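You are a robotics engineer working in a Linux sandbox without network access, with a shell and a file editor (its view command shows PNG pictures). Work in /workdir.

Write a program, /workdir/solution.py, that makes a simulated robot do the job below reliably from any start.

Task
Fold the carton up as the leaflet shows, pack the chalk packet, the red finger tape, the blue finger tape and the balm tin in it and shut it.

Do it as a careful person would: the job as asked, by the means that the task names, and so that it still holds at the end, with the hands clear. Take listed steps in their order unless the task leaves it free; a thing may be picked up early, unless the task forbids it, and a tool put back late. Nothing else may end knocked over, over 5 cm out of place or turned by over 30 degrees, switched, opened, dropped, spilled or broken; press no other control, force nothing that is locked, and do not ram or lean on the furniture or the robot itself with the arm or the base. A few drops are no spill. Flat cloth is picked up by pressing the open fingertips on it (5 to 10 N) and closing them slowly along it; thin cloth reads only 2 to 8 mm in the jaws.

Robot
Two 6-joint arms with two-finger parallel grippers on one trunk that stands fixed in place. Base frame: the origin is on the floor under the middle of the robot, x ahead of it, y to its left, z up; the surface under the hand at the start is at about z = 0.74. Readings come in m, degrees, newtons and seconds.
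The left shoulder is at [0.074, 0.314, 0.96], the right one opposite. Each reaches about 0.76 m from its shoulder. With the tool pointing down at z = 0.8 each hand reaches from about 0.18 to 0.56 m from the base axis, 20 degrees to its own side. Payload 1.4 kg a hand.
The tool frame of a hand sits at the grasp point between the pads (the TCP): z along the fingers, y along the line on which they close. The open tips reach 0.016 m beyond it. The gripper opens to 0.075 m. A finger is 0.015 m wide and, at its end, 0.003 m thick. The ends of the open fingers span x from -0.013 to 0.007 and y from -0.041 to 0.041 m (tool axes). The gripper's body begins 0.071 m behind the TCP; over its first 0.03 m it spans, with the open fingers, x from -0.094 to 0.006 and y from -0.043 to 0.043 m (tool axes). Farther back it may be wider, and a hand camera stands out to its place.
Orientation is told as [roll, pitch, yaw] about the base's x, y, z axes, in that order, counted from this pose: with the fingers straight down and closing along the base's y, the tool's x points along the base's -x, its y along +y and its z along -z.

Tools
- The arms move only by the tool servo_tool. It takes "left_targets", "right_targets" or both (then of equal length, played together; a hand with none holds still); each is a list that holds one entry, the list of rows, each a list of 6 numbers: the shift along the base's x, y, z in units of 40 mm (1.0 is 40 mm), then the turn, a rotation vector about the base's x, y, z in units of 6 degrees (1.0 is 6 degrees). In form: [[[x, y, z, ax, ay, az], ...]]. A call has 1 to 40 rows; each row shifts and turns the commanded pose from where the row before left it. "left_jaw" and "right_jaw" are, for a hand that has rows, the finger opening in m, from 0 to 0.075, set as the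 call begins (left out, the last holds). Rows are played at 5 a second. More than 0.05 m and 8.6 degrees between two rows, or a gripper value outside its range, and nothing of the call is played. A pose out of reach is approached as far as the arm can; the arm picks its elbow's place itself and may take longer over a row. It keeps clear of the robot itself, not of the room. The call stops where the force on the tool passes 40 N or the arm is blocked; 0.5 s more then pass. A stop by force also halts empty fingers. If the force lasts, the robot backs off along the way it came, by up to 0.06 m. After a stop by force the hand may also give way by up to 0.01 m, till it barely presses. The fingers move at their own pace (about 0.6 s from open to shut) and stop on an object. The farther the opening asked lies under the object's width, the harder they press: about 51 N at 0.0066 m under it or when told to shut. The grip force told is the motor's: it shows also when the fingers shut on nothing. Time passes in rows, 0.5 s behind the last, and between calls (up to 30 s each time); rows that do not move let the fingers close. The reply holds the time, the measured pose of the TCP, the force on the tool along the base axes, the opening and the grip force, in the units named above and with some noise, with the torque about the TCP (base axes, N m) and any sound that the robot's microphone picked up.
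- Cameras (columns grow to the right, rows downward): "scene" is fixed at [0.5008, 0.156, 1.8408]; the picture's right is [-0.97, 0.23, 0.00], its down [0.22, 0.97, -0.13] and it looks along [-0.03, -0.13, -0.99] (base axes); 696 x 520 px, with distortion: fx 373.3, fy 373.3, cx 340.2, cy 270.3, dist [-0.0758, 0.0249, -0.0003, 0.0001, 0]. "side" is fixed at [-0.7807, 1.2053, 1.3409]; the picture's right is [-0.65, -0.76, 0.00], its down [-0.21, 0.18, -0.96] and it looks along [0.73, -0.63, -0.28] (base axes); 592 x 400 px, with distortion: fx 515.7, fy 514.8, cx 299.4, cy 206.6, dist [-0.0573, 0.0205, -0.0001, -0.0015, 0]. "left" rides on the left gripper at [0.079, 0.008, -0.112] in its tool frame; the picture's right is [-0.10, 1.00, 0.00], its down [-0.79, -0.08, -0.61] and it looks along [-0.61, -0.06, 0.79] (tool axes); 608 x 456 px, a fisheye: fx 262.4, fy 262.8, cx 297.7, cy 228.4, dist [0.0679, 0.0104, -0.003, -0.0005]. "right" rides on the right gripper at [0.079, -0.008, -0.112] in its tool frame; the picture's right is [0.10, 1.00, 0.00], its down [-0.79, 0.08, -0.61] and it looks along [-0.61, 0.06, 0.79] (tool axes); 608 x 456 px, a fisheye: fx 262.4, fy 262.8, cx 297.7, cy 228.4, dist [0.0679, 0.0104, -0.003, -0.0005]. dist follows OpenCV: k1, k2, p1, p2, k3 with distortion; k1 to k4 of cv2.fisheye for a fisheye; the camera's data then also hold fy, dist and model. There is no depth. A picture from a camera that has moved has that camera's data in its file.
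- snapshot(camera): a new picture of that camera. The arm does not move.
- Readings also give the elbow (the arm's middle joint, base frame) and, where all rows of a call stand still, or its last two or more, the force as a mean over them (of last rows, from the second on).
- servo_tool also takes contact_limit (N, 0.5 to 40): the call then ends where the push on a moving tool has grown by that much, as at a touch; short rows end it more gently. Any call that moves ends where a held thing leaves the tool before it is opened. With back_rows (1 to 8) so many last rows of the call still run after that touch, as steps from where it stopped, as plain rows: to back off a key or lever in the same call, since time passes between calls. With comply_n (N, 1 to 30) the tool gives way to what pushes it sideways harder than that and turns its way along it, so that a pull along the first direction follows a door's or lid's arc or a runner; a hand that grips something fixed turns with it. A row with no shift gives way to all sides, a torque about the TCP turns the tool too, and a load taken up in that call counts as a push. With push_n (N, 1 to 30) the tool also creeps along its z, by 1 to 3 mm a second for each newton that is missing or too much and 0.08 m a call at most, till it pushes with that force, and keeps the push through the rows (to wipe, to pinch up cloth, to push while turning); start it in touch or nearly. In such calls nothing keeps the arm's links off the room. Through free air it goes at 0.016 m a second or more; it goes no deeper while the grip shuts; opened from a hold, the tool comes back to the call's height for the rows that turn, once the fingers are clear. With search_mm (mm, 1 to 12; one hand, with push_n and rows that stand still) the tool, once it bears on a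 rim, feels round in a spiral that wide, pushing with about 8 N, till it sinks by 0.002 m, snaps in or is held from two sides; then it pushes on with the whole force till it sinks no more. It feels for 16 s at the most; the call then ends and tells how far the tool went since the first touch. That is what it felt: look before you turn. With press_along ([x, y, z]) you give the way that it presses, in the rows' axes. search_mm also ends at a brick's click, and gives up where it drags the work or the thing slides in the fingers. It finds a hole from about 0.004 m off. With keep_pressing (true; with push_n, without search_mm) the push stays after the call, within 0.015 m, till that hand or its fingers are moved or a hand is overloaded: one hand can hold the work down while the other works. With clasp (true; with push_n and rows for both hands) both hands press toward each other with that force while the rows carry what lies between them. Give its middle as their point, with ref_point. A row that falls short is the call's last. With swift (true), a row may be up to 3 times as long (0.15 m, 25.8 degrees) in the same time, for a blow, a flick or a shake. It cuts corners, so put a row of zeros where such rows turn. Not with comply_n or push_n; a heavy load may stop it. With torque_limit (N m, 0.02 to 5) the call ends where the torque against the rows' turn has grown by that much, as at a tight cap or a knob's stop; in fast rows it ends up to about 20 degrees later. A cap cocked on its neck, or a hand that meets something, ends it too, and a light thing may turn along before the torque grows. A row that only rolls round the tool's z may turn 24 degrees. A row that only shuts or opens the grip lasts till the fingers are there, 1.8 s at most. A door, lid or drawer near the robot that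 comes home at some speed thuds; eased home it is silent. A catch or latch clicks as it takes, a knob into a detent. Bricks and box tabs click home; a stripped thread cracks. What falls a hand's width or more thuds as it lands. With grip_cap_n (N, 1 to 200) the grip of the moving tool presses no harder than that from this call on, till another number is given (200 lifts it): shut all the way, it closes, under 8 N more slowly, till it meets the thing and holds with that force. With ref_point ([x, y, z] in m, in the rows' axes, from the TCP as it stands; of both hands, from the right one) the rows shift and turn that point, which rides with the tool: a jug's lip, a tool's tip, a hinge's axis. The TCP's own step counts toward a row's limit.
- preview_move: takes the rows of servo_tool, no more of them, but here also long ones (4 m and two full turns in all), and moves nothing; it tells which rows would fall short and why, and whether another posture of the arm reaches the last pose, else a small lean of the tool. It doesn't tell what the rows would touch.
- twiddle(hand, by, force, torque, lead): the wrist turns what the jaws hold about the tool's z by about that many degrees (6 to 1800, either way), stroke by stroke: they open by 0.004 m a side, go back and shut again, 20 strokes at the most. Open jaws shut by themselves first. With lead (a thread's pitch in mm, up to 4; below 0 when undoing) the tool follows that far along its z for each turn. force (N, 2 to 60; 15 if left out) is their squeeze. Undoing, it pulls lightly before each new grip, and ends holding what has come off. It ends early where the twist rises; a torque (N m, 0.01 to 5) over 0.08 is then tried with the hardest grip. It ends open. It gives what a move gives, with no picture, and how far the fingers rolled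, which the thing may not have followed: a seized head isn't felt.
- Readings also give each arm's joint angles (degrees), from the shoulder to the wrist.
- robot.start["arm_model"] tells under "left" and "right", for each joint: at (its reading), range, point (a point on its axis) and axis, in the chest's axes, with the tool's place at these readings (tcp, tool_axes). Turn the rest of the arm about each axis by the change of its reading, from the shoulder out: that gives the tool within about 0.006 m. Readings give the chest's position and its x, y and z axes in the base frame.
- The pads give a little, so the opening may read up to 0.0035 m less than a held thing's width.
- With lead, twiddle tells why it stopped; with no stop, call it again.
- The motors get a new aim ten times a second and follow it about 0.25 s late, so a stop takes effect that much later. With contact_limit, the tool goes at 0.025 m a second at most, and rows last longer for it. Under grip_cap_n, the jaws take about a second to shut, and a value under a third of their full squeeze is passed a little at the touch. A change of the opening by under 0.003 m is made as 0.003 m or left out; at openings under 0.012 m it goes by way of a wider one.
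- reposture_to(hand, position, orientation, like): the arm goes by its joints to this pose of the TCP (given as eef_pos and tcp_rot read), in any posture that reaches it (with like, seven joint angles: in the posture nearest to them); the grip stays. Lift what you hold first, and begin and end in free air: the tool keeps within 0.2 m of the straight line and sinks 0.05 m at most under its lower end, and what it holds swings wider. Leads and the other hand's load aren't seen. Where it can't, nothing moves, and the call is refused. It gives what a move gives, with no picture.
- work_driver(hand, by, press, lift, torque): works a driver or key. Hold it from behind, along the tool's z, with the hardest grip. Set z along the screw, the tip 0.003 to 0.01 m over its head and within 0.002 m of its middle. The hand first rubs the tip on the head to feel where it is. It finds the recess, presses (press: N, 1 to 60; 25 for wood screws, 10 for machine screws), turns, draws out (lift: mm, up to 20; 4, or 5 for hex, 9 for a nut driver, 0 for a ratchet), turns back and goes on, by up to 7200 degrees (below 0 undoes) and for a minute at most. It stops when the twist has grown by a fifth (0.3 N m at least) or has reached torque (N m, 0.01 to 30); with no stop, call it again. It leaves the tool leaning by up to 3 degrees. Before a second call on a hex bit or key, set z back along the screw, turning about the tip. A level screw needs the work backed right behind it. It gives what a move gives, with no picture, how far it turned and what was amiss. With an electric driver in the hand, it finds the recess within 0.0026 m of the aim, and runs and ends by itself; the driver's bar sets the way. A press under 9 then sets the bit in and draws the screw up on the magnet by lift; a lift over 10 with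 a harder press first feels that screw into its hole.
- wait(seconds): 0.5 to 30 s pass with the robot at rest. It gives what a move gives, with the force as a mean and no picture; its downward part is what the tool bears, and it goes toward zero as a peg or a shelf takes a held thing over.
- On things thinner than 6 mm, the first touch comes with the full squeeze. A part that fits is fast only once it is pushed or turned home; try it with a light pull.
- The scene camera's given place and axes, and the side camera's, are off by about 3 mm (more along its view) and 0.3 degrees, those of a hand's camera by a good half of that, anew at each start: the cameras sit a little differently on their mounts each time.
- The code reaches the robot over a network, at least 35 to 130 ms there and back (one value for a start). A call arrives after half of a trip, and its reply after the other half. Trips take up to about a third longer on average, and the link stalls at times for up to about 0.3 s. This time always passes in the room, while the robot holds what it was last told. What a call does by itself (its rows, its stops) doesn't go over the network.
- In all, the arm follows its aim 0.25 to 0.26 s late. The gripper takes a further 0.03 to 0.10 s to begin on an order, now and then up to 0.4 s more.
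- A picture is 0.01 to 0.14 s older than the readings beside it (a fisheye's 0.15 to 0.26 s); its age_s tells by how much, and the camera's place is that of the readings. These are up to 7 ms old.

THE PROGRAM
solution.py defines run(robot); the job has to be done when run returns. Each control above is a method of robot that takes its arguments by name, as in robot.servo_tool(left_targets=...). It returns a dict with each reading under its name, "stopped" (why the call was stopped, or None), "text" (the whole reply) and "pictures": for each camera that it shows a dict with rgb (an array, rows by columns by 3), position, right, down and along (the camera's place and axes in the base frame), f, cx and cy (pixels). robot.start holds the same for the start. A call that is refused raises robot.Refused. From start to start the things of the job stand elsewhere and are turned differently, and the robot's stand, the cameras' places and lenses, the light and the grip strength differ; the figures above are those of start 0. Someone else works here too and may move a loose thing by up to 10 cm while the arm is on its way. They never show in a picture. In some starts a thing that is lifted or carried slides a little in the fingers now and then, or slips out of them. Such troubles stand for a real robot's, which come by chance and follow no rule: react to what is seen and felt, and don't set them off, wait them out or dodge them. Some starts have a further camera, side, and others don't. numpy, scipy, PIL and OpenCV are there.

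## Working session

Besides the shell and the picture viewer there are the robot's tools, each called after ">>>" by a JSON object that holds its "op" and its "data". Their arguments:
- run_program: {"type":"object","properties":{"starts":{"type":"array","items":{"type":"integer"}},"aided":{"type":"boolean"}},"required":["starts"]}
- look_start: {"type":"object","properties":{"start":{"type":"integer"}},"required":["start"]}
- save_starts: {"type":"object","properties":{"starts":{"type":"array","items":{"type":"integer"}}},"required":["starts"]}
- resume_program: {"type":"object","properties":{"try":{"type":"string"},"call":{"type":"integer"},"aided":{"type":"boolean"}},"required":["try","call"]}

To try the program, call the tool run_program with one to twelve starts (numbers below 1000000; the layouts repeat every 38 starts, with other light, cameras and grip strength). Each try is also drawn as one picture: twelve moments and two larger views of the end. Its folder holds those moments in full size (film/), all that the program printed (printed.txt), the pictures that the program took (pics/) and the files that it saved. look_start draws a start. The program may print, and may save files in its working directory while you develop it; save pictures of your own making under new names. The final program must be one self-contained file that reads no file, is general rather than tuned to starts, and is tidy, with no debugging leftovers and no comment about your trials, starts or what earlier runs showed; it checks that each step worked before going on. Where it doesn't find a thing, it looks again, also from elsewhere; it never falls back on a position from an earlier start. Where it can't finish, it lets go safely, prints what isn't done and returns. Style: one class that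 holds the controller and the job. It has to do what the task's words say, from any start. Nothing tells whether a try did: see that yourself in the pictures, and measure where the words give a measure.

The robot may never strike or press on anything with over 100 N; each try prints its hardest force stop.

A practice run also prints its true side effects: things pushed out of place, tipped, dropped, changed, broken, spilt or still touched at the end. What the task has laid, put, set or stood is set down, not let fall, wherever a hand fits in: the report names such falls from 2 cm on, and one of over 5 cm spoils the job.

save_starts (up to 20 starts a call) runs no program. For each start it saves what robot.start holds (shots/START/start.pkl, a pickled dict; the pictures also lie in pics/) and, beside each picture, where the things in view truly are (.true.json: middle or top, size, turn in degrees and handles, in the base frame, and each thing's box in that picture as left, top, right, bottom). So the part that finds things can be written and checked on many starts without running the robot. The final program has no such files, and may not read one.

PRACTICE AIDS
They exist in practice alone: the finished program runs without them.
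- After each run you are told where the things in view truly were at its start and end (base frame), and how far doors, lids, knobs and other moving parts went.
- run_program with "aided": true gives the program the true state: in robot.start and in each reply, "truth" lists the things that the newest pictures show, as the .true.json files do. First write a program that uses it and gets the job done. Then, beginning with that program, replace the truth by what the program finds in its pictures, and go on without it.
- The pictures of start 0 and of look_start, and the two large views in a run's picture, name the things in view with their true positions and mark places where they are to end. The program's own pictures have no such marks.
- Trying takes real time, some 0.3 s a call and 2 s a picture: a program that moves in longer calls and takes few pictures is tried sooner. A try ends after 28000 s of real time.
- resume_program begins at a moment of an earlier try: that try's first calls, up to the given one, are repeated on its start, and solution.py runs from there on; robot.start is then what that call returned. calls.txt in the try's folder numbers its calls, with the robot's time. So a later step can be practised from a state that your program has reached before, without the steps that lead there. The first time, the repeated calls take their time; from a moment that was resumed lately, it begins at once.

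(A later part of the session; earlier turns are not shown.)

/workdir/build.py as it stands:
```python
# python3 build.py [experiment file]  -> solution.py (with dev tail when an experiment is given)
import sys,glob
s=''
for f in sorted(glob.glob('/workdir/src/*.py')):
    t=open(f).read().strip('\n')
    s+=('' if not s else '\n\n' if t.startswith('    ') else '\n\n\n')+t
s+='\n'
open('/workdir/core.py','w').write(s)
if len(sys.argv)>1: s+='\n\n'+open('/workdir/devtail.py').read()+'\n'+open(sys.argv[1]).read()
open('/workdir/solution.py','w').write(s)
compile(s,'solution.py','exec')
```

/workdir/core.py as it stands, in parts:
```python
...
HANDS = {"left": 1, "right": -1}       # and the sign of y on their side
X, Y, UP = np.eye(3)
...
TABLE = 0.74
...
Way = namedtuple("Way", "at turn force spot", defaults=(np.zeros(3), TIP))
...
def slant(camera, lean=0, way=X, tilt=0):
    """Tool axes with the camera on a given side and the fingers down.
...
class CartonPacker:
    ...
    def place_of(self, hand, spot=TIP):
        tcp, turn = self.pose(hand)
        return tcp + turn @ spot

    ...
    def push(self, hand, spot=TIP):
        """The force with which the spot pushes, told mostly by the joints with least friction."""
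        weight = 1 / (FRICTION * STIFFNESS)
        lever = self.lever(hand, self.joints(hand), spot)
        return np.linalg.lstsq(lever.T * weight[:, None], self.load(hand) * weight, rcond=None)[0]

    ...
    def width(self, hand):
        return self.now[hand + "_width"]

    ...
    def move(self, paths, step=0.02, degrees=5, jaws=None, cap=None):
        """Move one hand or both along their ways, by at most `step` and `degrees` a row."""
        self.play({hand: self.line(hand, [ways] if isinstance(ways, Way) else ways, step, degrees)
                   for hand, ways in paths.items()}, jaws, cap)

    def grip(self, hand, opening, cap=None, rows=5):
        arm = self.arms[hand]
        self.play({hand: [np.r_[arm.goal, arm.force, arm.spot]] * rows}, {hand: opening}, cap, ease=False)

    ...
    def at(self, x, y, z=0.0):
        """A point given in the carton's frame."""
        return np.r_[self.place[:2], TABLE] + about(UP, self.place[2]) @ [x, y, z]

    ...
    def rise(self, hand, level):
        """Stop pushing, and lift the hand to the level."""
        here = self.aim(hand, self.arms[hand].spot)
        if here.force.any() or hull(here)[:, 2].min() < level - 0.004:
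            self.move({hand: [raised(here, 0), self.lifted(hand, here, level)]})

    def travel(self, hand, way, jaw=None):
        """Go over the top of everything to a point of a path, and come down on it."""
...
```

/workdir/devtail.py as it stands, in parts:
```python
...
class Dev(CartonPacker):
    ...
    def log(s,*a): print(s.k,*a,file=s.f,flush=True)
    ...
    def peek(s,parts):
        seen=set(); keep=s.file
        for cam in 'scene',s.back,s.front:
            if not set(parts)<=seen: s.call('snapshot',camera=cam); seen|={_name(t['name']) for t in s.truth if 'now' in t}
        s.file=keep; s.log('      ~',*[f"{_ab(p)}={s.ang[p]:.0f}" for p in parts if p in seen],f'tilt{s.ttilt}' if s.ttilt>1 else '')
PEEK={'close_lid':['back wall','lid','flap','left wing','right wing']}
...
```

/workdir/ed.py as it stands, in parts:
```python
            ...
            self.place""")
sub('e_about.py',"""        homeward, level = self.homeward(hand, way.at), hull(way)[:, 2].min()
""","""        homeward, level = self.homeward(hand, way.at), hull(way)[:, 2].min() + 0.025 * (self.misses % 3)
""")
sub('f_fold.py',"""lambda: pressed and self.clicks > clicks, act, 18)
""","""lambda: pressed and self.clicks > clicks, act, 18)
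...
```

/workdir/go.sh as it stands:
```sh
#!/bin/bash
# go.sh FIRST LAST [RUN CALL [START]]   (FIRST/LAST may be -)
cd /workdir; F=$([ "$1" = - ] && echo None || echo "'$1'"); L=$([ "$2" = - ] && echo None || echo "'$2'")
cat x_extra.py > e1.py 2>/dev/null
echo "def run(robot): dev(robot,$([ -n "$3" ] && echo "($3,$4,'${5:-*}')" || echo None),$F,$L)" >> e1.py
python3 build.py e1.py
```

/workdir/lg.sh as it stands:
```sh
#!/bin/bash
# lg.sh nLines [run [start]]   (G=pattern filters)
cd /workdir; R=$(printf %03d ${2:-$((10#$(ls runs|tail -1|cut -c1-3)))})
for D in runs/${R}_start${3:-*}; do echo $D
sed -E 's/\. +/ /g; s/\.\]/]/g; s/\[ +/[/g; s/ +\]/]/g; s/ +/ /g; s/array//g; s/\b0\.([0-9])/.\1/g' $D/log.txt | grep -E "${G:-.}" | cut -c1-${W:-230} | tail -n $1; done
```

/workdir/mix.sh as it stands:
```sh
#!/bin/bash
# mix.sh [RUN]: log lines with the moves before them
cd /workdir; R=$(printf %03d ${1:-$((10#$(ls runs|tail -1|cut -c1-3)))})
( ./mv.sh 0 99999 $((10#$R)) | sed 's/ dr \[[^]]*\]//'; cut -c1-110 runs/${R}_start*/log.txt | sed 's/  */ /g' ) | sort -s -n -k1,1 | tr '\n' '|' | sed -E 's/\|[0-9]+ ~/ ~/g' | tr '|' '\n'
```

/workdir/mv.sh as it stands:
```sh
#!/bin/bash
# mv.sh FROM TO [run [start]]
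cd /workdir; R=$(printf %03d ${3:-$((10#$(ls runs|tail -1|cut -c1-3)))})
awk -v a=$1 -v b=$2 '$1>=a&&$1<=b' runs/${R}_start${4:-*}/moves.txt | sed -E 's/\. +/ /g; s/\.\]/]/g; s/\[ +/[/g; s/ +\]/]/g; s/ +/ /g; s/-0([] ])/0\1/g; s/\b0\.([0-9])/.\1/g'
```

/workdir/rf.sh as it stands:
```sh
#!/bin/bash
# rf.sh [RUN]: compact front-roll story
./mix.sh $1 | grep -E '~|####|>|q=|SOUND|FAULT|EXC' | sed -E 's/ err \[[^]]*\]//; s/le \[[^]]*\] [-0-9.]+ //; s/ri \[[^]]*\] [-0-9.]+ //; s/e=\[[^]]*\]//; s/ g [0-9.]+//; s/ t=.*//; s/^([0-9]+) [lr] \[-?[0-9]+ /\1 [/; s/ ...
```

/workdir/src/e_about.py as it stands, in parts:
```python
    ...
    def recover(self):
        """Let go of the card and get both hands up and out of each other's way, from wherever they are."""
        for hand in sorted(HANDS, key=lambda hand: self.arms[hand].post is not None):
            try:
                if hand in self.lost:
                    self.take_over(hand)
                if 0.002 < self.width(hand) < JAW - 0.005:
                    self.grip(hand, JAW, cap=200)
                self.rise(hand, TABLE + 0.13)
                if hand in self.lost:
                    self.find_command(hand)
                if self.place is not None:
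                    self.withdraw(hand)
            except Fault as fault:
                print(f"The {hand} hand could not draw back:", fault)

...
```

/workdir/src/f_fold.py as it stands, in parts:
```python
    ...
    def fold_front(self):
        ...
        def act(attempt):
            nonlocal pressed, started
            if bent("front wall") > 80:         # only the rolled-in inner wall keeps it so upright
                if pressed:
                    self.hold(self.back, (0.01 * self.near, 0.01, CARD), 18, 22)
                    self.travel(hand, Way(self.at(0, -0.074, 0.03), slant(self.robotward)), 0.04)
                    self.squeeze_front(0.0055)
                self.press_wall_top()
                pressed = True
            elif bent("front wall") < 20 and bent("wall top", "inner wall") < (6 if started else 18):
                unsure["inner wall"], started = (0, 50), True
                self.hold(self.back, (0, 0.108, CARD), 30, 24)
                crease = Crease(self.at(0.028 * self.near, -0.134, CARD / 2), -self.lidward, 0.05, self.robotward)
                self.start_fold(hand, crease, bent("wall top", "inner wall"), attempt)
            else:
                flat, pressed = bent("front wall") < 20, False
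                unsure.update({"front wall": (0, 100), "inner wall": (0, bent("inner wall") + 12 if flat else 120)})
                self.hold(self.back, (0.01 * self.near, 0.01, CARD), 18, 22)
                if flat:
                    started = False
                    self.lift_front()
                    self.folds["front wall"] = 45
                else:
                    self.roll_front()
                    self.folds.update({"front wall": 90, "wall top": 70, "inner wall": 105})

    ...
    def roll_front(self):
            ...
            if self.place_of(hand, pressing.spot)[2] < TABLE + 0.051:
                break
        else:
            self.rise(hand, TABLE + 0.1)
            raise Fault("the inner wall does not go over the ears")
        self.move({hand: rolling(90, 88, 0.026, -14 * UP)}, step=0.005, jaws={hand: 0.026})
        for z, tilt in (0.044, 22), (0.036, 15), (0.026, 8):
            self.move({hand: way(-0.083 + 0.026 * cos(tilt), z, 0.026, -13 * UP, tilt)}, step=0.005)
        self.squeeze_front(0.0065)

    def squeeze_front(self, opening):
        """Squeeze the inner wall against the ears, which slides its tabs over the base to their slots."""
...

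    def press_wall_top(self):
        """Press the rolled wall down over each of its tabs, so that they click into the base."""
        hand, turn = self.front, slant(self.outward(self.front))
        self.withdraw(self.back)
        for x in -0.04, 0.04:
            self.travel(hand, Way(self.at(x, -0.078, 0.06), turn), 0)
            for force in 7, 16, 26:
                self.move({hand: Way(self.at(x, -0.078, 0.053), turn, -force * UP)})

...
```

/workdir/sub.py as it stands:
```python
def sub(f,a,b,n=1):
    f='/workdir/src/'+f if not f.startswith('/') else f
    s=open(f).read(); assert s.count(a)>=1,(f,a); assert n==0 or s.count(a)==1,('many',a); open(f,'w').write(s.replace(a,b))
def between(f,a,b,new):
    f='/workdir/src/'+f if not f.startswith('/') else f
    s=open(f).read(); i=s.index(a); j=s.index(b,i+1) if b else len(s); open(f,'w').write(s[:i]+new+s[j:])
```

>>> {"op": "resume_program", "data": {"try": "runs/124_start68", "call": 804, "aided": true}}

```text
start 68: the program ran to its end; ended at 885 s after 59 calls; force stops 0; side effects: kit box is still touched; picture: runs/126_start68/film.png
truly, at the start (base frame, m): carton middle [0.432, 0.123, 0.741], turned -158.0 degrees; chalk packet middle [0.58, 0.322, 0.752], turned 98.0 degrees; carton inside top [0.433, 0.122, 0.743], turned -158.0 degrees; finger tape middle [0.336, 0.388, 0.75], turned 156.0 degrees; finger tape middle [0.409, -0.254, 0.75], turned -98.0 degrees; balm tin middle [0.469, -0.358, 0.75], turned -3.0 degrees; carton front wall middle [0.392, 0.222, 0.741], turned to -0.0 degrees (shut 90.0, open 0.0); carton wall top middle [0.381, 0.247, 0.741], turned to -0.0 degrees (shut 90.0, open 0.0); carton right front ear middle [0.279, 0.177, 0.741],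 turned to -0.0 degrees (shut 90.0, open 0.0); carton inner wall middle [0.371, 0.273, 0.741], turned to -0.0 degrees (shut 90.0, open 0.0); carton right lid wing middle [0.41, -0.113, 0.741], turned to 0.0 degrees (shut 90.0, open 0.0); carton right back ear middle [0.36, -0.02, 0.741], turned to 0.0 degrees (shut 90.0, open 0.0); carton right side middle [0.32, 0.077, 0.741], turned to 0.0 degrees (shut 90.0, open 0.0); carton left front ear middle [0.503, 0.269, 0.741], turned to -0.0 degrees (shut 90.0, open 0.0); carton left side middle [0.544, 0.169, 0.741], turned to 0.0 degrees (shut 90.0, open 0.0); carton back wall middle [0.472, 0.025, 0.741], turned to -0.0 degrees (shut 90.0, open 0.0)
truly, at the end (base frame, m): carton middle [0.415, 0.055, 0.741], turned -179.0 degrees; chalk packet middle [0.528, 0.42, 0.752], turned 14.0 degrees; carton inside top [0.415, 0.053, 0.743], turned -179.0 degrees; finger tape middle [0.336, 0.388, 0.75], turned 156.0 degrees; finger tape middle [0.357, -0.343, 0.75], turned -114.0 degrees; balm tin middle [0.469, -0.358, 0.75], turned -3.0 degrees; carton wall top middle [0.414, 0.134, 0.792], turned to 69.7 degrees (shut 90.0, open 0.0); carton right back ear middle [0.347, -0.026, 0.766], turned to 85.5 degrees (shut 90.0, open 0.0); carton inner wall middle [0.414, 0.13, 0.769], turned to 108.4 degrees (shut 90.0, open 0.0); carton right side middle [0.318, 0.054, 0.766], turned to 90.2 degrees (shut 90.0, open 0.0); carton front wall middle [0.414, 0.137, 0.766], turned to 89.8 degrees (shut 90.0, open 0.0); carton back wall middle [0.416, -0.051, 0.741], turned to 0.0 degrees (shut 90.0, open 0.0); carton left back ear middle [0.485, -0.023, 0.766], turned to 89.0 degrees (shut 90.0, open 0.0); carton left side middle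 [0.511, 0.056, 0.766], turned to 90.1 degrees (shut 90.0, open 0.0); carton right front ear middle [0.347, 0.133, 0.766], turned to 89.6 degrees (shut 90.0, open 0.0); carton left front ear middle [0.481, 0.134, 0.766], turned to 89.6 degrees (shut 90.0, open 0.0)
truly, parts that move: carton front wall turns from 90 (shut) to 0 (open) degrees: -0 at the start, -0 to 90.7 on the way, 89.8 at the end; carton wall top turns from 90 (shut) to 0 (open) degrees: -0 at the start, -0 to 97.7 on the way, 69.7 at the end; carton right front ear turns from 90 (shut) to 0 (open) degrees: -0 at the start, -0 to 93.9 on the way, 89.6 at the end; carton inner wall turns from 90 (shut) to 0 (open) degrees: -0 at the start, -0 to 110.5 on the way, 108.4 at the end; carton right lid wing turns from 90 (shut) to 0 (open) degrees: 0 at the start, 0 to 0 on the way, 0 at the end; carton right back ear turns from 90 (shut) to 0 (open) degrees: 0 at the start, 0 to 85.5 on the way, 85.5 at the end; carton right side turns from 90 (shut) to 0 (open) degrees: 0 at the start, 0 to 90.2 on the way, 90.2 at the end; carton left front ear turns from 90 (shut) to 0 (open) degrees: -0 at the start, -0 to 94.1 on the way, 89.6 at the end
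```

```bash
cd /workdir && G='=|SOUND|STOP|EXC|####' ./lg.sh 30
```

```text
runs/126_start68
804 #### roll_front t=828 real=0
836 ~ fw=90 wt=70 iw=108 
836 = rolled [89.8, 69.6, 108.5] z 99 w 59.8 g .1 F [-0 -1 1]
836 #### rolled t=860 real=47
843 ~ fw=90 wt=70 iw=108 
843 = down [89.8, 69.7, 108.3] z 20 w 39.8 g .0 F [-1 -1 1]
845 ~ fw=90 wt=70 iw=110 
845 = cap20 [90.1, 70.4, 109.7] z 17 w 8.9 g 26.5 F [-0 -0 2]
848 ~ fw=90 wt=70 iw=110 
848 = push15 [90.1, 70.4, 109.7] z 19 w 8.9 g 26.1 F [-0 -0 -14]
850 ~ fw=90 wt=70 iw=110 
850 = cap14 [90.1, 70.5, 109.6] z 19 w 8.9 g 26.9 F [-0 -0 -14]
852 ~ fw=90 wt=71 iw=110 
852 = cap10 [90.1, 70.6, 109.6] z 19 w 8.9 g 26.4 F [-0 -0 -14]
854 ~ fw=90 wt=71 iw=110 
854 = cap7 [90.1, 70.7, 109.5] z 19 w 8.9 g 26.6 F [-0 -0 -14]
856 ~ fw=90 wt=71 iw=109 
856 = cap4 [90.1, 70.7, 109.4] z 19 w 8.9 g 26.9 F [-0 -0 -14]
860 ~ fw=90 wt=70 iw=108 
860 = open [89.8, 69.7, 108.5] z 9 w 29.8 g .2 F [-0 -0 1]
862 #### end t=885 real=94
```

```bash
cd /workdir && cat > x_extra.py <<'E'
P=['front wall','wall top','inner wall']
def pk(c,tag=''):
    c.peek(P); c.log('   =',tag,[round(c.ang[p],1) for p in P],'z',round((c.place_of(c.front)[2]-TABLE)*1e3),'w',round(c.width(c.front)*1e3,1),'g',c.now[c.front+'_gripper_force'],'F',c.push(c.front).round())
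def _x(c):
    h=c.front; turn=slant(c.robotward)
    for cap in 5,9:
        c.travel(h,Way(c.at(0,-.077,.02),turn),.025)
        c.grip(h,0,cap=cap,rows=10); pk(c,f'cap{cap}')
        for f in 12,20,27:
            c.move({h:Way(c.at(0,-.078,.018),turn,-f*UP)}); pk(c,f'push{f}')
        c.move({h:Way(c.at(0,-.078,.01),turn)}); c.grip(h,.03,cap=200); pk(c,'open'); c.rise(h,TABLE+.1)
_f=_flat; _flat=lambda c:_f(c)+[('x',lambda:_x(c))]
E
./go.sh x x 126 836 68
```

```text
(no output)
```

>>> {"op": "resume_program", "data": {"try": "runs/126_start68", "call": 836, "aided": true}}

```text
start 68: the program ran to its end; ended at 906 s after 47 calls; force stops 0; side effects: kit box is still touched; picture: runs/127_start68/film.png
truly, at the start (base frame, m): carton middle [0.432, 0.123, 0.741], turned -158.0 degrees; chalk packet middle [0.58, 0.322, 0.752], turned 98.0 degrees; carton inside top [0.433, 0.122, 0.743], turned -158.0 degrees; finger tape middle [0.336, 0.388, 0.75], turned 156.0 degrees; finger tape middle [0.409, -0.254, 0.75], turned -98.0 degrees; balm tin middle [0.469, -0.358, 0.75], turned -3.0 degrees; carton front wall middle [0.392, 0.222, 0.741], turned to -0.0 degrees (shut 90.0, open 0.0); carton wall top middle [0.381, 0.247, 0.741], turned to -0.0 degrees (shut 90.0, open 0.0); carton right front ear middle [0.279, 0.177, 0.741], turned to -0.0 degrees (shut 90.0, open 0.0); carton inner wall middle [0.371, 0.273, 0.741], turned to -0.0 degrees (shut 90.0, open 0.0); carton right lid wing middle [0.41, -0.113, 0.741], turned to 0.0 degrees (shut 90.0, open 0.0); carton right back ear middle [0.36, -0.02, 0.741], turned to 0.0 degrees (shut 90.0, open 0.0); carton right side middle [0.32, 0.077, 0.741], turned to 0.0 degrees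 (shut 90.0, open 0.0); carton left front ear middle [0.503, 0.269, 0.741], turned to -0.0 degrees (shut 90.0, open 0.0); carton left side middle [0.544, 0.169, 0.741], turned to 0.0 degrees (shut 90.0, open 0.0); carton back wall middle [0.472, 0.025, 0.741], turned to -0.0 degrees (shut 90.0, open 0.0)
truly, at the end (base frame, m): carton middle [0.415, 0.055, 0.741], turned -179.0 degrees; chalk packet middle [0.528, 0.42, 0.752], turned 14.0 degrees; carton inside top [0.415, 0.053, 0.743], turned -179.0 degrees; finger tape middle [0.336, 0.388, 0.75], turned 156.0 degrees; finger tape middle [0.357, -0.343, 0.75], turned -114.0 degrees; balm tin middle [0.469, -0.358, 0.75], turned -3.0 degrees; carton wall top middle [0.414, 0.134, 0.791], turned to 80.9 degrees (shut 90.0, open 0.0); carton right back ear middle [0.347, -0.026, 0.766], turned to 85.5 degrees (shut 90.0, open 0.0); carton inner wall middle [0.414, 0.13, 0.767], turned to 98.2 degrees (shut 90.0, open 0.0); carton right side middle [0.318, 0.054, 0.766], turned to 90.2 degrees (shut 90.0, open 0.0); carton front wall middle [0.414, 0.137, 0.766], turned to 89.5 degrees (shut 90.0, open 0.0); carton back wall middle [0.416, -0.051, 0.741], turned to 0.0 degrees (shut 90.0, open 0.0); carton left back ear middle [0.485, -0.023, 0.766], turned to 89.0 degrees (shut 90.0, open 0.0); carton left side middle [0.511, 0.056, 0.766], turned to 90.0 degrees (shut 90.0, open 0.0); carton left front ear middle [0.481, 0.134, 0.766], turned to 89.6 degrees (shut 90.0, open 0.0); carton right front ear middle [0.347, 0.133, 0.766], turned to 89.6 degrees (shut 90.0, open 0.0)
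truly, parts that move: carton front wall turns from 90 (shut) to 0 (open) degrees: -0 at the start, -0 to 90.7 on the way, 89.5 at the end; carton wall top turns from 90 (shut) to 0 (open) degrees: -0 at the start, -0 to 97.7 on the way, 80.9 at the end; carton right front ear turns from 90 (shut) to 0 (open) degrees: -0 at the start, -0 to 93.9 on the way, 89.6 at the end; carton inner wall turns from 90 (shut) to 0 (open) degrees: -0 at the start, -0 to 110.5 on the way, 98.2 at the end; carton right lid wing turns from 90 (shut) to 0 (open) degrees: 0 at the start, 0 to 0 on the way, 0 at the end; carton right back ear turns from 90 (shut) to 0 (open) degrees: 0 at the start, 0 to 85.5 on the way, 85.5 at the end; carton right side turns from 90 (shut) to 0 (open) degrees: 0 at the start, 0 to 90.2 on the way, 90.2 at the end; carton left front ear turns from 90 (shut) to 0 (open) degrees: -0 at the start, -0 to 94.1 on the way, 89.6 at the end
```

```bash
cd /workdir && G=' = |SOUND|STOP|EXC|####' ./lg.sh 30
```

```text
runs/127_start68
844 = cap5 [90.2, 70.1, 110.0] z 19 w 8.5 g 36.4 F [-0 -0 2]
847 = push12 [90.2, 70.1, 110.0] z 21 w 8.5 g 35.7 F [-0 -0 -12]
850 = push20 [90.3, 70.1, 110.0] z 22 w 8.5 g 37.0 F [-0 -0 -21]
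853 = push27 [90.3, 70.6, 109.5] z 19 w 8.5 g 36.3 F [-0 0 -27]
857 = open [89.8, 69.6, 108.6] z 10 w 29.5 g .0 F [-0 -0 2]
867 = cap9 [90.2, 70.0, 110.1] z 20 w 9.2 g 9.4 F [-0 -0 1]
869 SOUND heard: click, click
870 = push12 [90.4, 79.8, 100.6] z 19 w 9.5 g 10.2 F [-1 -0 -12]
873 = push20 [90.3, 81.3, 99.2] z 4 w 9.3 g 10.0 F [-1 0 -13]
876 = push27 [90.3, 81.3, 99.2] z 5 w 9.2 g 9.8 F [-1 0 -21]
880 = open [89.5, 80.9, 98.2] z 2 w 30.1 g .2 F [-0 -0 4]
882 #### end t=906 real=85
```

```bash
cd /workdir && python3 - <<'E'
from sub import *
between('f_fold.py','''        self.squeeze_front(0.0065)
''','''    def press_wall_top''','''        self.move({hand: Way(self.at(0, -0.078, 0.016), slant(self.robotward), -5 * UP)}, step=0.006, jaws={hand: 0.016})
        for opening in 0.007, 0.03:
            self.grip(hand, opening, rows=4)
        self.stroke_front(0.008)

    def stroke_front(self, opening):
        """Pinch the double wall lightly and stroke it down, which draws the inner wall's tabs into their slots."""
        hand, turn = self.front, slant(self.robotward)
        self.move({hand: Way(self.at(0, -0.077, 0.022), turn)}, step=0.01)
        self.grip(hand, opening)
        self.move({hand: Way(self.at(0, -0.078, 0.018), turn, -20 * UP)})
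        self.move({hand: Way(self.at(0, -0.078, 0.008), turn)})
        for opening in 0.03, 0.06:
            self.grip(hand, opening, rows=4)
        self.rise(hand, TABLE + 0.1)

''')
sub('f_fold.py','''                    self.travel(hand, Way(self.at(0, -0.074, 0.03), slant(self.robotward)), 0.04)
                    self.squeeze_front(0.0055)
''','''                    self.travel(hand, Way(self.at(0, -0.074, 0.022), slant(self.robotward)), 0.04)
                    self.stroke_front((0.0072, 0.0085, 0.006)[attempt % 3])
''')
E
cat > x_extra.py <<'E'
PEEK['roll_front']=PEEK['stroke_front']=['front wall','wall top','inner wall']
E
./go.sh front front 124 804 68
```

```text
(no output)
```

>>> {"op": "resume_program", "data": {"try": "runs/124_start68", "call": 804, "aided": true}}

```text
start 68: the program ran to its end; ended at 914 s after 96 calls; force stops 1, the hardest at 40 N; side effects: none; picture: runs/128_start68/film.png
truly, at the start (base frame, m): carton middle [0.432, 0.123, 0.741], turned -158.0 degrees; chalk packet middle [0.58, 0.322, 0.752], turned 98.0 degrees; carton inside top [0.433, 0.122, 0.743], turned -158.0 degrees; finger tape middle [0.336, 0.388, 0.75], turned 156.0 degrees; finger tape middle [0.409, -0.254, 0.75], turned -98.0 degrees; balm tin middle [0.469, -0.358, 0.75], turned -3.0 degrees; carton front wall middle [0.392, 0.222, 0.741], turned to -0.0 degrees (shut 90.0, open 0.0); carton wall top middle [0.381, 0.247, 0.741], turned to -0.0 degrees (shut 90.0, open 0.0); carton right front ear middle [0.279, 0.177, 0.741], turned to -0.0 degrees (shut 90.0, open 0.0); carton inner wall middle [0.371, 0.273, 0.741], turned to -0.0 degrees (shut 90.0, open 0.0); carton right lid wing middle [0.41, -0.113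, 0.741], turned to 0.0 degrees (shut 90.0, open 0.0); carton right back ear middle [0.36, -0.02, 0.741], turned to 0.0 degrees (shut 90.0, open 0.0); carton right side middle [0.32, 0.077, 0.741], turned to 0.0 degrees (shut 90.0, open 0.0); carton left front ear middle [0.503, 0.269, 0.741], turned to -0.0 degrees (shut 90.0, open 0.0); carton left side middle [0.544, 0.169, 0.741], turned to 0.0 degrees (shut 90.0, open 0.0); carton back wall middle [0.472, 0.025, 0.741], turned to -0.0 degrees (shut 90.0, open 0.0)
truly, at the end (base frame, m): carton middle [0.415, 0.055, 0.742], turned -179.0 degrees; chalk packet middle [0.528, 0.42, 0.752], turned 14.0 degrees; carton inside top [0.415, 0.053, 0.743], turned -179.0 degrees; finger tape middle [0.336, 0.388, 0.75], turned 156.0 degrees; finger tape middle [0.357, -0.343, 0.75], turned -114.0 degrees; balm tin middle [0.469, -0.358, 0.75], turned -3.0 degrees; carton wall top middle [0.414, 0.133, 0.791], turned to 90.0 degrees (shut 90.0, open 0.0); carton front wall middle [0.414, 0.137, 0.766], turned to 89.4 degrees (shut 90.0, open 0.0); carton inner wall middle [0.414, 0.13, 0.766], turned to 89.2 degrees (shut 90.0, open 0.0); carton right front ear middle [0.347, 0.133, 0.766], turned to 89.6 degrees (shut 90.0, open 0.0); carton right side middle [0.318, 0.054, 0.766], turned to 90.2 degrees (shut 90.0, open 0.0); carton left side middle [0.511, 0.056, 0.766], turned to 89.5 degrees (shut 90.0, open 0.0); carton lid flap middle [0.418, -0.249, 0.742], turned to 0.2 degrees (shut 90.0, open 0.0); carton right back ear middle [0.347, -0.026, 0.766], turned to 85.5 degrees (shut 90.0, open 0.0); carton left back ear middle [0.485, -0.023, 0.766], turned to 89.0 degrees (shut 90.0, open 0.0); carton right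 lid wing middle [0.306, -0.157, 0.742], turned to 0.1 degrees (shut 90.0, open 0.0)
truly, parts that move: carton front wall turns from 90 (shut) to 0 (open) degrees: -0 at the start, -0 to 90.7 on the way, 89.4 at the end; carton wall top turns from 90 (shut) to 0 (open) degrees: -0 at the start, -0 to 97.7 on the way, 90 at the end; carton right front ear turns from 90 (shut) to 0 (open) degrees: -0 at the start, -0 to 93.4 on the way, 89.6 at the end; carton inner wall turns from 90 (shut) to 0 (open) degrees: -0 at the start, -0 to 109.3 on the way, 89.2 at the end; carton right lid wing turns from 90 (shut) to 0 (open) degrees: 0 at the start, 0 to 0.1 on the way, 0.1 at the end; carton right back ear turns from 90 (shut) to 0 (open) degrees: 0 at the start, 0 to 85.5 on the way, 85.5 at the end; carton right side turns from 90 (shut) to 0 (open) degrees: 0 at the start, 0 to 90.2 on the way, 90.2 at the end; carton left front ear turns from 90 (shut) to 0 (open) degrees: -0 at the start, -0 to 93.6 on the way, 89.6 at the end
Trying again: stopped in row 4 (left hand): the force on the tool passed its limit at 40 N (the readings are from after the stop); the commanded pose is now the measured one
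The left hand could not draw back: a move would fall short
```

```bash
cd /workdir && sed -i 's/ s\/ g \[0-9.\]+\/\/;//' rf.sh && ./rf.sh | tail -n +9 | head -30
```

```text
830 [-57 37] F[1 -11] w 26.7 g 2.3 ~ 88 98 37 
833 [-59 20] F[2 -6] w 27.4 g 1.8 ~ 89 97 56 
836 [-57 3] F[2 -4] w 27.4 g 1.1 ~ 89 97 61 
839 [-74 2] F[1 0] w 18.1 g 16.7 ~ 89 78 91 
841 [-79 2] F[0 1] w 9.0 g 13.5 ~ 90 71 109 
843 [-80 4] F[0 0] w 30.0 g .0 ~ 90 70 109 
846 [-78 21] F[0 0] w 30.0 g .1 ~ 90 70 109 
848 [-78 22] F[0 0] w 9.9 g 9.7 ~ 90 69 109 
851 [-78 11] F[0 -16] w 10.5 g 12.8 ~ 90 69 109 
854 !! FAULT Stopped('stopped in row 4 (left hand): the force on the tool passed its limit
870 q=0.84  86/90 0/79 86/100 rs=97/90 rbe=79/86
870 > press_wall_top
876 SOUND heard: click, click
899 q=0.74  rs=96/90 rbe=79/86
899 #### end
```

```bash
cd /workdir && ./mix.sh | sed -n '/^846/,/^872/p' | cut -c1-220; grep -E '^85[0-9] ' runs/128_start68/texts.txt | cut -c1-420 | head -5; cat runs/128_start68/short.txt | cut -c1-250 | tail -3
```

```text
846 l [-3 -78 21] err [3.5 .9 -.5] F [0 0 0] w 30.0 g .1 ~ fw=90 wt=70 iw=109 
848 l [-3 -78 22] err [2.6 1.2 -.4] F [0 0 0] w 9.9 g 9.7 ~ fw=90 wt=69 iw=109 
851 l [-5 -78 11] err [5.4 .1 -7.2] F [-1 0 -16] w 10.5 g 12.8 ~ fw=90 wt=69 iw=109 
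854 !! STOP stopped in row 4 (left hand): the force on the tool passed its limit at 40 N (the readings are fro
854 !! FAULT Stopped('stopped in row 4 (left hand): the force on the tool passed its limit at 40 N (the readin
856 l [-3 -82 4] err [.2 2.5 2.1] F [0 -1 0] w 75.0 g .0
859 r [17 15 131] err [-5.4 -5.2 -11.5] F [0 0 1] w .0 g 35.2
862 r [124 389 139] err [.4 2.5 -.6] F [0 0 1] w .0 g 34.6
865 l [-5 -80 104] err [2.6 1.2 -3.2] F [0 0 1] w 75.0 g .0
868 l [1 -117 108] err [-1.1 -3.3 .8] F [1 0 -1] w 75.0 g .1
870 le [0.413 0.055] 180.8 q=0.84 e=[ 1.8 -0.6 -0.2] fw=86/90 wt=0/79 iw=86/100 rs=97/90 rbe=79/86
870 > press_wall_top
872 l [-39 -75 94] err [-1.1 -2.8 3.3] F [0 1 -1] w .0 g 38.8
851 servo_tool time: 862.9
852 snapshot taken
854 servo_tool time: 864.3
856 servo_tool time: 866.1
859 servo_tool time: 869.1
857 left hand would fall short: row 7, 8, 9, 10 (row 7: the arm would meet the other arm; short by 0.009 m and 0.0 degrees; another posture of the arm reaches the last pose)
```

```bash
cd /workdir && python3 - <<'E'
from sub import *
sub('f_fold.py','''        self.stroke_front(0.008)

    def stroke_front(self, opening):''','''        self.stroke_front(10)

    def stroke_front(self, squeeze):''')
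sub('f_fold.py','''        self.grip(hand, opening)
        self.move({hand: Way(self.at(0, -0.078, 0.018), turn, -20 * UP)})
        self.move({hand: Way(self.at(0, -0.078, 0.008), turn)})
        for opening in 0.03, 0.06:
            self.grip(hand, opening, rows=4)
''','''        self.grip(hand, 0, cap=squeeze, rows=8)
        self.move({hand: Way(self.at(0, -0.078, 0.012), turn, -(6 + squeeze) * UP)}, step=0.001)
        self.move({hand: Way(self.at(0, -0.078, 0.008), turn)})
        for opening in 0.03, 0.06:
            self.grip(hand, opening, cap=200, rows=4)
''')
sub('f_fold.py','self.stroke_front((0.0072, 0.0085, 0.006)[attempt % 3])','self.stroke_front(9 + 3 * (attempt % 3))')
sub('e_about.py','''        for hand in sorted(HANDS, key=lambda hand: self.arms[hand].post is not None):
''','''        first, second = sorted(HANDS, key=lambda hand: self.arms[hand].post is not None)
        for hand in first, second, first:       # the second may have been in the way of the first
''')
E
./go.sh front front 124 804 68
```

```text
(no output)
```

>>> {"op": "resume_program", "data": {"try": "runs/124_start68", "call": 804, "aided": true}}

```text
start 68: the program ran to its end; ended at 916 s after 96 calls; force stops 0; side effects: none; picture: runs/129_start68/film.png
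truly, at the start (base frame, m): carton middle [0.432, 0.123, 0.741], turned -158.0 degrees; chalk packet middle [0.58, 0.322, 0.752], turned 98.0 degrees; carton inside top [0.433, 0.122, 0.743], turned -158.0 degrees; finger tape middle [0.336, 0.388, 0.75], turned 156.0 degrees; finger tape middle [0.409, -0.254, 0.75], turned -98.0 degrees; balm tin middle [0.469, -0.358, 0.75], turned -3.0 degrees; carton front wall middle [0.392, 0.222, 0.741], turned to -0.0 degrees (shut 90.0, open 0.0); carton wall top middle [0.381, 0.247, 0.741], turned to -0.0 degrees (shut 90.0, open 0.0); carton right front ear middle [0.279, 0.177, 0.741], turned to -0.0 degrees (shut 90.0, open 0.0); carton inner wall middle [0.371, 0.273, 0.741], turned to -0.0 degrees (shut 90.0, open 0.0); carton right lid wing middle [0.41, -0.113, 0.741], turned to 0.0 degrees (shut 90.0, open 0.0); carton right back ear middle [0.36, -0.02, 0.741], turned to 0.0 degrees (shut 90.0, open 0.0); carton right side middle [0.32, 0.077, 0.741], turned to 0.0 degrees (shut 90.0, open 0.0); carton left front ear middle [0.503, 0.269, 0.741], turned to -0.0 degrees (shut 90.0, open 0.0); carton left side middle [0.544, 0.169, 0.741], turned to 0.0 degrees (shut 90.0, open 0.0); carton back wall middle [0.472, 0.025, 0.741], turned to -0.0 degrees (shut 90.0, open 0.0)
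truly, at the end (base frame, m): carton middle [0.415, 0.055, 0.742], turned -179.0 degrees; chalk packet middle [0.528, 0.42, 0.752], turned 14.0 degrees; carton inside top [0.415, 0.054, 0.743], turned -179.0 degrees; finger tape middle [0.336, 0.388, 0.75], turned 156.0 degrees; finger tape middle [0.357, -0.343, 0.75], turned -114.0 degrees; balm tin middle [0.469, -0.358, 0.75], turned -3.0 degrees; carton wall top middle [0.414, 0.134, 0.791], turned to 89.8 degrees (shut 90.0, open 0.0); carton front wall middle [0.414, 0.137, 0.766], turned to 89.4 degrees (shut 90.0, open 0.0); carton inner wall middle [0.414, 0.13, 0.766], turned to 89.3 degrees (shut 90.0, open 0.0); carton right front ear middle [0.347, 0.133, 0.766], turned to 89.6 degrees (shut 90.0, open 0.0); carton right side middle [0.318, 0.054, 0.766], turned to 90.2 degrees (shut 90.0, open 0.0); carton left side middle [0.511, 0.056, 0.766], turned to 90.1 degrees (shut 90.0, open 0.0); carton lid flap middle [0.418, -0.248, 0.742], turned to 0.2 degrees (shut 90.0, open 0.0); carton right back ear middle [0.347, -0.026, 0.766], turned to 85.5 degrees (shut 90.0, open 0.0); carton left back ear middle [0.485, -0.023, 0.766], turned to 89.1 degrees (shut 90.0, open 0.0); carton right lid wing middle [0.306, -0.156, 0.742], turned to 0.1 degrees (shut 90.0, open 0.0)
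truly, parts that move: carton front wall turns from 90 (shut) to 0 (open) degrees: -0 at the start, -0 to 90.8 on the way, 89.4 at the end; carton wall top turns from 90 (shut) to 0 (open) degrees: -0 at the start, -0 to 97.7 on the way, 89.8 at the end; carton right front ear turns from 90 (shut) to 0 (open) degrees: -0 at the start, -0 to 95 on the way, 89.6 at the end; carton inner wall turns from 90 (shut) to 0 (open) degrees: -0 at the start, -0 to 108.3 on the way, 89.3 at the end; carton right lid wing turns from 90 (shut) to 0 (open) degrees: 0 at the start, 0 to 0.1 on the way, 0.1 at the end; carton right back ear turns from 90 (shut) to 0 (open) degrees: 0 at the start, 0 to 85.5 on the way, 85.5 at the end; carton right side turns from 90 (shut) to 0 (open) degrees: 0 at the start, 0 to 90.2 on the way, 90.2 at the end; carton left front ear turns from 90 (shut) to 0 (open) degrees: -0 at the start, -0 to 95.2 on the way, 89.6 at the end
```

```bash
cd /workdir && ./rf.sh | tail -n +12 | head -30; ./go.sh front front 123 771 67
```

```text
839 [-74 2] F[1 0] w 18.7 g 18.8 ~ 89 79 89 
841 [-79 2] F[0 0] w 9.2 g 8.3 ~ 90 72 108 
843 [-82 2] F[0 0] w 30.1 g .1 ~ 90 79 100 
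846 [-79 21] F[-1 0] w 30.1 g .1 ~ 90 79 100 
848 SOUND heard: click, click ~ 90 80 100 
851 [-79 9] F[0 -14] w 9.5 g 11.4 ~ 90 81 99 
854 [-80 5] F[0 2] w 9.2 g 10.6 ~ 90 81 99 
856 [-80 5] F[0 2] w 30.1 g .0 ~ 90 81 98 
858 [-80 5] F[0 2] w 60.1 g .0 ~ 90 81 98 
866 q=0.68  88/81 92/98
866 > press_wall_top
899 q=0.70 
899 #### end
```

>>> {"op": "resume_program", "data": {"try": "runs/123_start67", "call": 771, "aided": true}}

```text
start 67: the program ran to its end; ended at 972 s after 150 calls; force stops 0; side effects: none; picture: runs/130_start67/film.png
truly, at the start (base frame, m): carton middle [0.502, 0.09, 0.741], turned -175.0 degrees; chalk packet middle [0.541, 0.473, 0.752], turned 153.0 degrees; carton inside top [0.502, 0.088, 0.743], turned -175.0 degrees; finger tape middle [0.449, 0.305, 0.75], turned -61.0 degrees; finger tape middle [0.464, -0.297, 0.75], turned -49.0 degrees; balm tin middle [0.665, -0.35, 0.75], turned 146.0 degrees; carton right lid wing middle [0.409, -0.129, 0.741], turned to 0.0 degrees (shut 90.0, open 0.0); carton right back ear middle [0.391, -0.026, 0.741], turned to 0.0 degrees (shut 90.0, open 0.0); carton right front ear middle [0.373, 0.187, 0.741], turned to -0.0 degrees (shut 90.0, open 0.0); carton right side middle [0.382, 0.08, 0.741], turned to 0.0 degrees (shut 90.0, open 0.0); carton lid middle [0.52, -0.117, 0.741], turned to 0.0 degrees (shut 90.0, open 0.0); carton back wall middle [0.511, -0.016, 0.741], turned to -0.0 degrees (shut 90.0, open 0.0); carton lid flap middle [0.528, -0.213, 0.741], turned to 0.0 degrees (shut 90.0, open 0.0); carton front wall middle [0.493, 0.196, 0.741], turned to -0.0 degrees (shut 90.0, open 0.0); carton wall top middle [0.491, 0.223, 0.741], turned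 to -0.0 degrees (shut 90.0, open 0.0); carton inner wall middle [0.489, 0.251, 0.741], turned to 0.0 degrees (shut 90.0, open 0.0)
truly, at the end (base frame, m): carton middle [0.421, 0.06, 0.742], turned 180.0 degrees; chalk packet middle [0.541, 0.473, 0.752], turned 153.0 degrees; carton inside top [0.421, 0.058, 0.743], turned 180.0 degrees; finger tape middle [0.442, 0.335, 0.75], turned -56.0 degrees; finger tape middle [0.472, -0.34, 0.75], turned -55.0 degrees; balm tin middle [0.665, -0.35, 0.75], turned 146.0 degrees; carton wall top middle [0.422, 0.138, 0.791], turned to 90.1 degrees (shut 90.0, open 0.0); carton front wall middle [0.422, 0.142, 0.766], turned to 89.4 degrees (shut 90.0, open 0.0); carton inner wall middle [0.421, 0.134, 0.766], turned to 89.0 degrees (shut 90.0, open 0.0); carton right front ear middle [0.355, 0.139, 0.765], turned to 89.6 degrees (shut 90.0, open 0.0); carton left front ear middle [0.489, 0.138, 0.766], turned to 89.6 degrees (shut 90.0, open 0.0); carton right side middle [0.325, 0.061, 0.766], turned to 91.5 degrees (shut 90.0, open 0.0); carton left side middle [0.517, 0.059, 0.766], turned to 90.1 degrees (shut 90.0, open 0.0); carton lid flap middle [0.418, -0.244, 0.742], turned to 0.1 degrees (shut 90.0, open 0.0); carton left back ear middle [0.489, -0.02, 0.766], turned to 88.5 degrees (shut 90.0, open 0.0); carton right back ear middle [0.352, -0.02, 0.765], turned to 85.5 degrees (shut 90.0, open 0.0)
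truly, parts that move: carton right lid wing turns from 90 (shut) to 0 (open) degrees: 0 at the start, 0 to 0.1 on the way, 0.1 at the end; carton right back ear turns from 90 (shut) to 0 (open) degrees: 0 at the start, -72.1 to 163.6 on the way, 85.5 at the end; carton right front ear turns from 90 (shut) to 0 (open) degrees: -0 at the start, -72.1 to 166.2 on the way, 89.6 at the end; carton right side turns from 90 (shut) to 0 (open) degrees: 0 at the start, 0 to 158.8 on the way, 91.5 at the end; carton lid turns from 90 (shut) to 0 (open) degrees: 0 at the start, 0 to 0.2 on the way, 0 at the end; carton back wall turns from 90 (shut) to 0 (open) degrees: -0 at the start, -0 to 3.2 on the way, -0 at the end; carton lid flap turns from 90 (shut) to 0 (open) degrees: 0 at the start, 0 to 0.2 on the way, 0.1 at the end; carton front wall turns from 90 (shut) to 0 (open) degrees: -0 at the start, -0.8 to 91.1 on the way, 89.4 at the end
```

```bash
cd /workdir && ./rf.sh | head -45
```

```text
771 #### fold_front
776 q=0.71 
776 > start_fold left 0.0 0.0
802 q=0.68  16/8
811 > lift_front
826 q=0.78  44/46 16/11 rs=97/92
826 #### roll_front
832 [-80 67] F[-4 -1] w 44.5 g .1 ~ 90 6 14 
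835 [-73 66] F[-8 -8] w 44.7 g .0 ~ 91 18 23 
838 [-65 58] F[-4 -10] w 45.0 g .3 ~ 91 57 23 
841 [-66 46] F[2 -10] w 45.5 g 2.3 ~ 90 98 23 
844 [-65 46] F[2 -11] w 26.0 g 3.0 ~ 90 98 25 
847 [-58 39] F[1 -11] w 26.0 g 2.5 ~ 90 98 32 
850 [-59 17] F[2 -7] w 26.0 g 2.2 ~ 90 98 57 
853 [-57 10] F[1 -7] w 26.2 g 3.4 ~ 90 98 59 
858 [-79 7] F[0 -2] w 15.5 g .0 ~ 90 70 108 
860 [-79 6] F[0 -2] w 8.8 g 25.3 ~ 90 71 110 
862 [-78 7] F[0 -2] w 29.7 g .0 ~ 90 70 109 
865 [-77 19] F[0 1] w 29.7 g .1 ~ 90 70 109 
867 [-79 22] F[-1 0] w 9.2 g 7.8 ~ 90 70 110 
870 SOUND heard: click, click ~ 90 81 100 
873 [-80 1] F[0 3] w 9.2 g 7.4 ~ 90 81 100 
875 [-82 1] F[-1 3] w 30.2 g .1 ~ 90 80 99 
877 [-84 3] F[-1 2] w 60.2 g .0 ~ 90 80 99 
886 q=0.67  88/80 92/99
886 > press_wall_top
920 q=0.70 
920 #### end
```

```bash
cd /workdir && : > x_extra.py; for s in 65 66 69 70 71 72 73 75; do echo "== $s"; awk '/#### shut/{f=1} f' runs/123_start$s/log.txt | grep -vE '~' | sed -E 's/  +/ /g; s/\[[^]]*\] [-0-9.]+ q=/q=/' | cut -c1-150 | head -14; done
```

```text
== 65
1575 #### shut t=1658 real=1614
1586 le q=0.81 e=[ 0.7 -3.7 -0.4] f=50/56 rw=98/90
1586 > close_lid
1820 > press_lid
1841 le q=0.71 e=[ 1.5 -4. 0.3] bw=88 l=72/94 f=49/85 rw=98/90
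1841 > press_lid
1860 le q=0.72 e=[ 1.2 -4.5 0.3] bw=85 l=78/95 f=48/85 rw=98/90
1860 > press_lid
1879 le q=0.71 e=[ 1.8 -4.6 0.3] bw=85 l=78/94 f=48/86 rw=98/90
1879 > press_lid
1898 le q=0.72 e=[ 1.6 -4.7 0.3] bw=85 l=78/95 f=47/85 rw=98/90
1898 > press_lid
1917 le q=0.71 e=[ 2.2 -4.4 0.3] bw=85 l=79/94 f=47/86 rw=98/90
1917 EXC [('logged', 1912), ('f', 1939), ('shut', 1780), ('persist', 469)] Fault('the lid does not stay shut')
== 66
1510 #### shut t=1578 real=1514
1521 le q=0.78 e=[-0.1 -3.6 -0.5] rw=99/90
1521 > close_lid
1756 > press_lid
1777 le q=0.67 e=[ 0.5 -3.6 0.2] bw=85 l=78/94 f=47/86 rw=99/90
1777 > press_lid
1796 le q=0.60 e=[ 0.5 -2.5 0.3] bw=86 l=93/94 f=47/86 rw=98/90
1800 #### end t=1728 real=1789
1801 truth {'rw': 90, 'rs': 90, 'l': 94, 'f': 86, 'rbe': 89, 'rfe': 90, 'bw': 88, 'fw': 89, 'lw': 94, 'wt': 91, 'iw': 88, 'lbe': 89, 'ls': 89, 'lfe': 
== 69
1627 #### shut t=1718 real=1643
1638 le q=0.77 e=[ 0.3 -3.5 -0.4] rw=98/91
1638 > close_lid
1865 > press_lid
1886 le q=0.70 e=[-0.6 -4.9 -0.1] bw=85 l=78/94 f=47/86 rw=98/91
1886 > press_lid
1905 le q=0.62 e=[-0.2 -3.6 -0. ] bw=85 l=94/94 f=47/86 rw=98/91
1909 #### end t=1868 real=1909
1910 truth {'f': 86, 'l': 94, 'rs': 90, 'rbe': 89, 'rw': 91, 'lw': 95, 'bw': 88, 'rfe': 90, 'lbe': 89, 'fw': 89, 'wt': 89, 'iw': 90, 'lfe': 90, 'ls': 
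== 70
1415 #### shut t=1477 real=1380
1426 le q=0.83 e=[ 1.2 -3.8 -0.7] rw=98/91
1426 > close_lid
1663 > press_lid
1684 le q=0.63 e=[ 0.8 -3.7 -0.7] bw=87 l=92/95 f=53/85 rw=98/91
1688 #### end t=1603 real=1636
1689 truth {'rfe': 90, 'rs': 90, 'rw': 91, 'rbe': 89, 'fw': 89, 'wt': 94, 'iw': 86, 'l': 95, 'bw': 88, 'f': 85, 'lfe': 90, 'lbe': 89, 'ls': 90, 'lw': 
== 71
1408 #### shut t=1520 real=1442
1419 le q=0.80 e=[-0.5 -3.3 -0.3] rw=99/90
1419 > close_lid
1641 > press_lid
1662 le q=0.61 e=[-0.6 -2.9 -0.2] bw=84 l=96/94 f=47/86 rw=99/90
1666 #### end t=1649 real=1700
1667 truth {'rw': 90, 'rs': 90, 'rbe': 89, 'l': 94, 'f': 86, 'rfe': 90, 'bw': 88, 'lw': 97, 'fw': 89, 'wt': 94, 'iw': 86, 'lbe': 89, 'ls': 90, 'lfe': 
== 72
1624 #### shut t=1727 real=1623
1635 le q=0.75 e=[-1.7 -3.3 -0.3] rw=99/90
1635 > close_lid
1857 > press_lid
1878 le q=0.71 e=[-1.2 -1.7 0.5] bw=86 l=95/93 f=47/86 rw=100/90
1882 #### end t=1853 real=1877
1883 truth {'rw': 90, 'rbe': 89, 'rs': 90, 'rfe': 90, 'l': 93, 'f': 86, 'bw': 88, 'fw': 89, 'wt': 92, 'iw': 87, 'lw': 97, 'lfe': 90, 'ls': 90, 'lbe': 
== 73
1517 #### shut t=1628 real=1627
1528 le q=0.76 e=[ 0. -2.7 0.2]
1528 > close_lid
1760 > press_lid
1781 le q=0.64 e=[ 0.1 -2.4 -0.4] bw=85 l=93/94 f=52/86
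1785 #### end t=1756 real=1901
1786 truth {'rs': 90, 'rw': 90, 'rbe': 89, 'rfe': 90, 'f': 86, 'l': 94, 'bw': 88, 'fw': 89, 'wt': 89, 'iw': 90, 'lfe': 90, 'ls': 90, 'lbe': 89, 'lw': 
== 75
1570 #### shut t=1665 real=1578
1581 le q=0.74 e=[-1.1 -3.5 0.4] rw=97/90
1581 > close_lid
1808 > press_lid
1829 le q=0.61 e=[-1.8 -2.1 0.5] bw=86 l=96/95 f=54/85 rw=97/90
1833 #### end t=1791 real=1824
1834 truth {'rw': 90, 'f': 85, 'l': 95, 'rs': 90, 'rbe': 89, 'bw': 88, 'rfe': 90, 'lw': 94, 'lbe': 89, 'fw': 89, 'wt': 89, 'iw': 90, 'ls': 90, 'lfe': 
```

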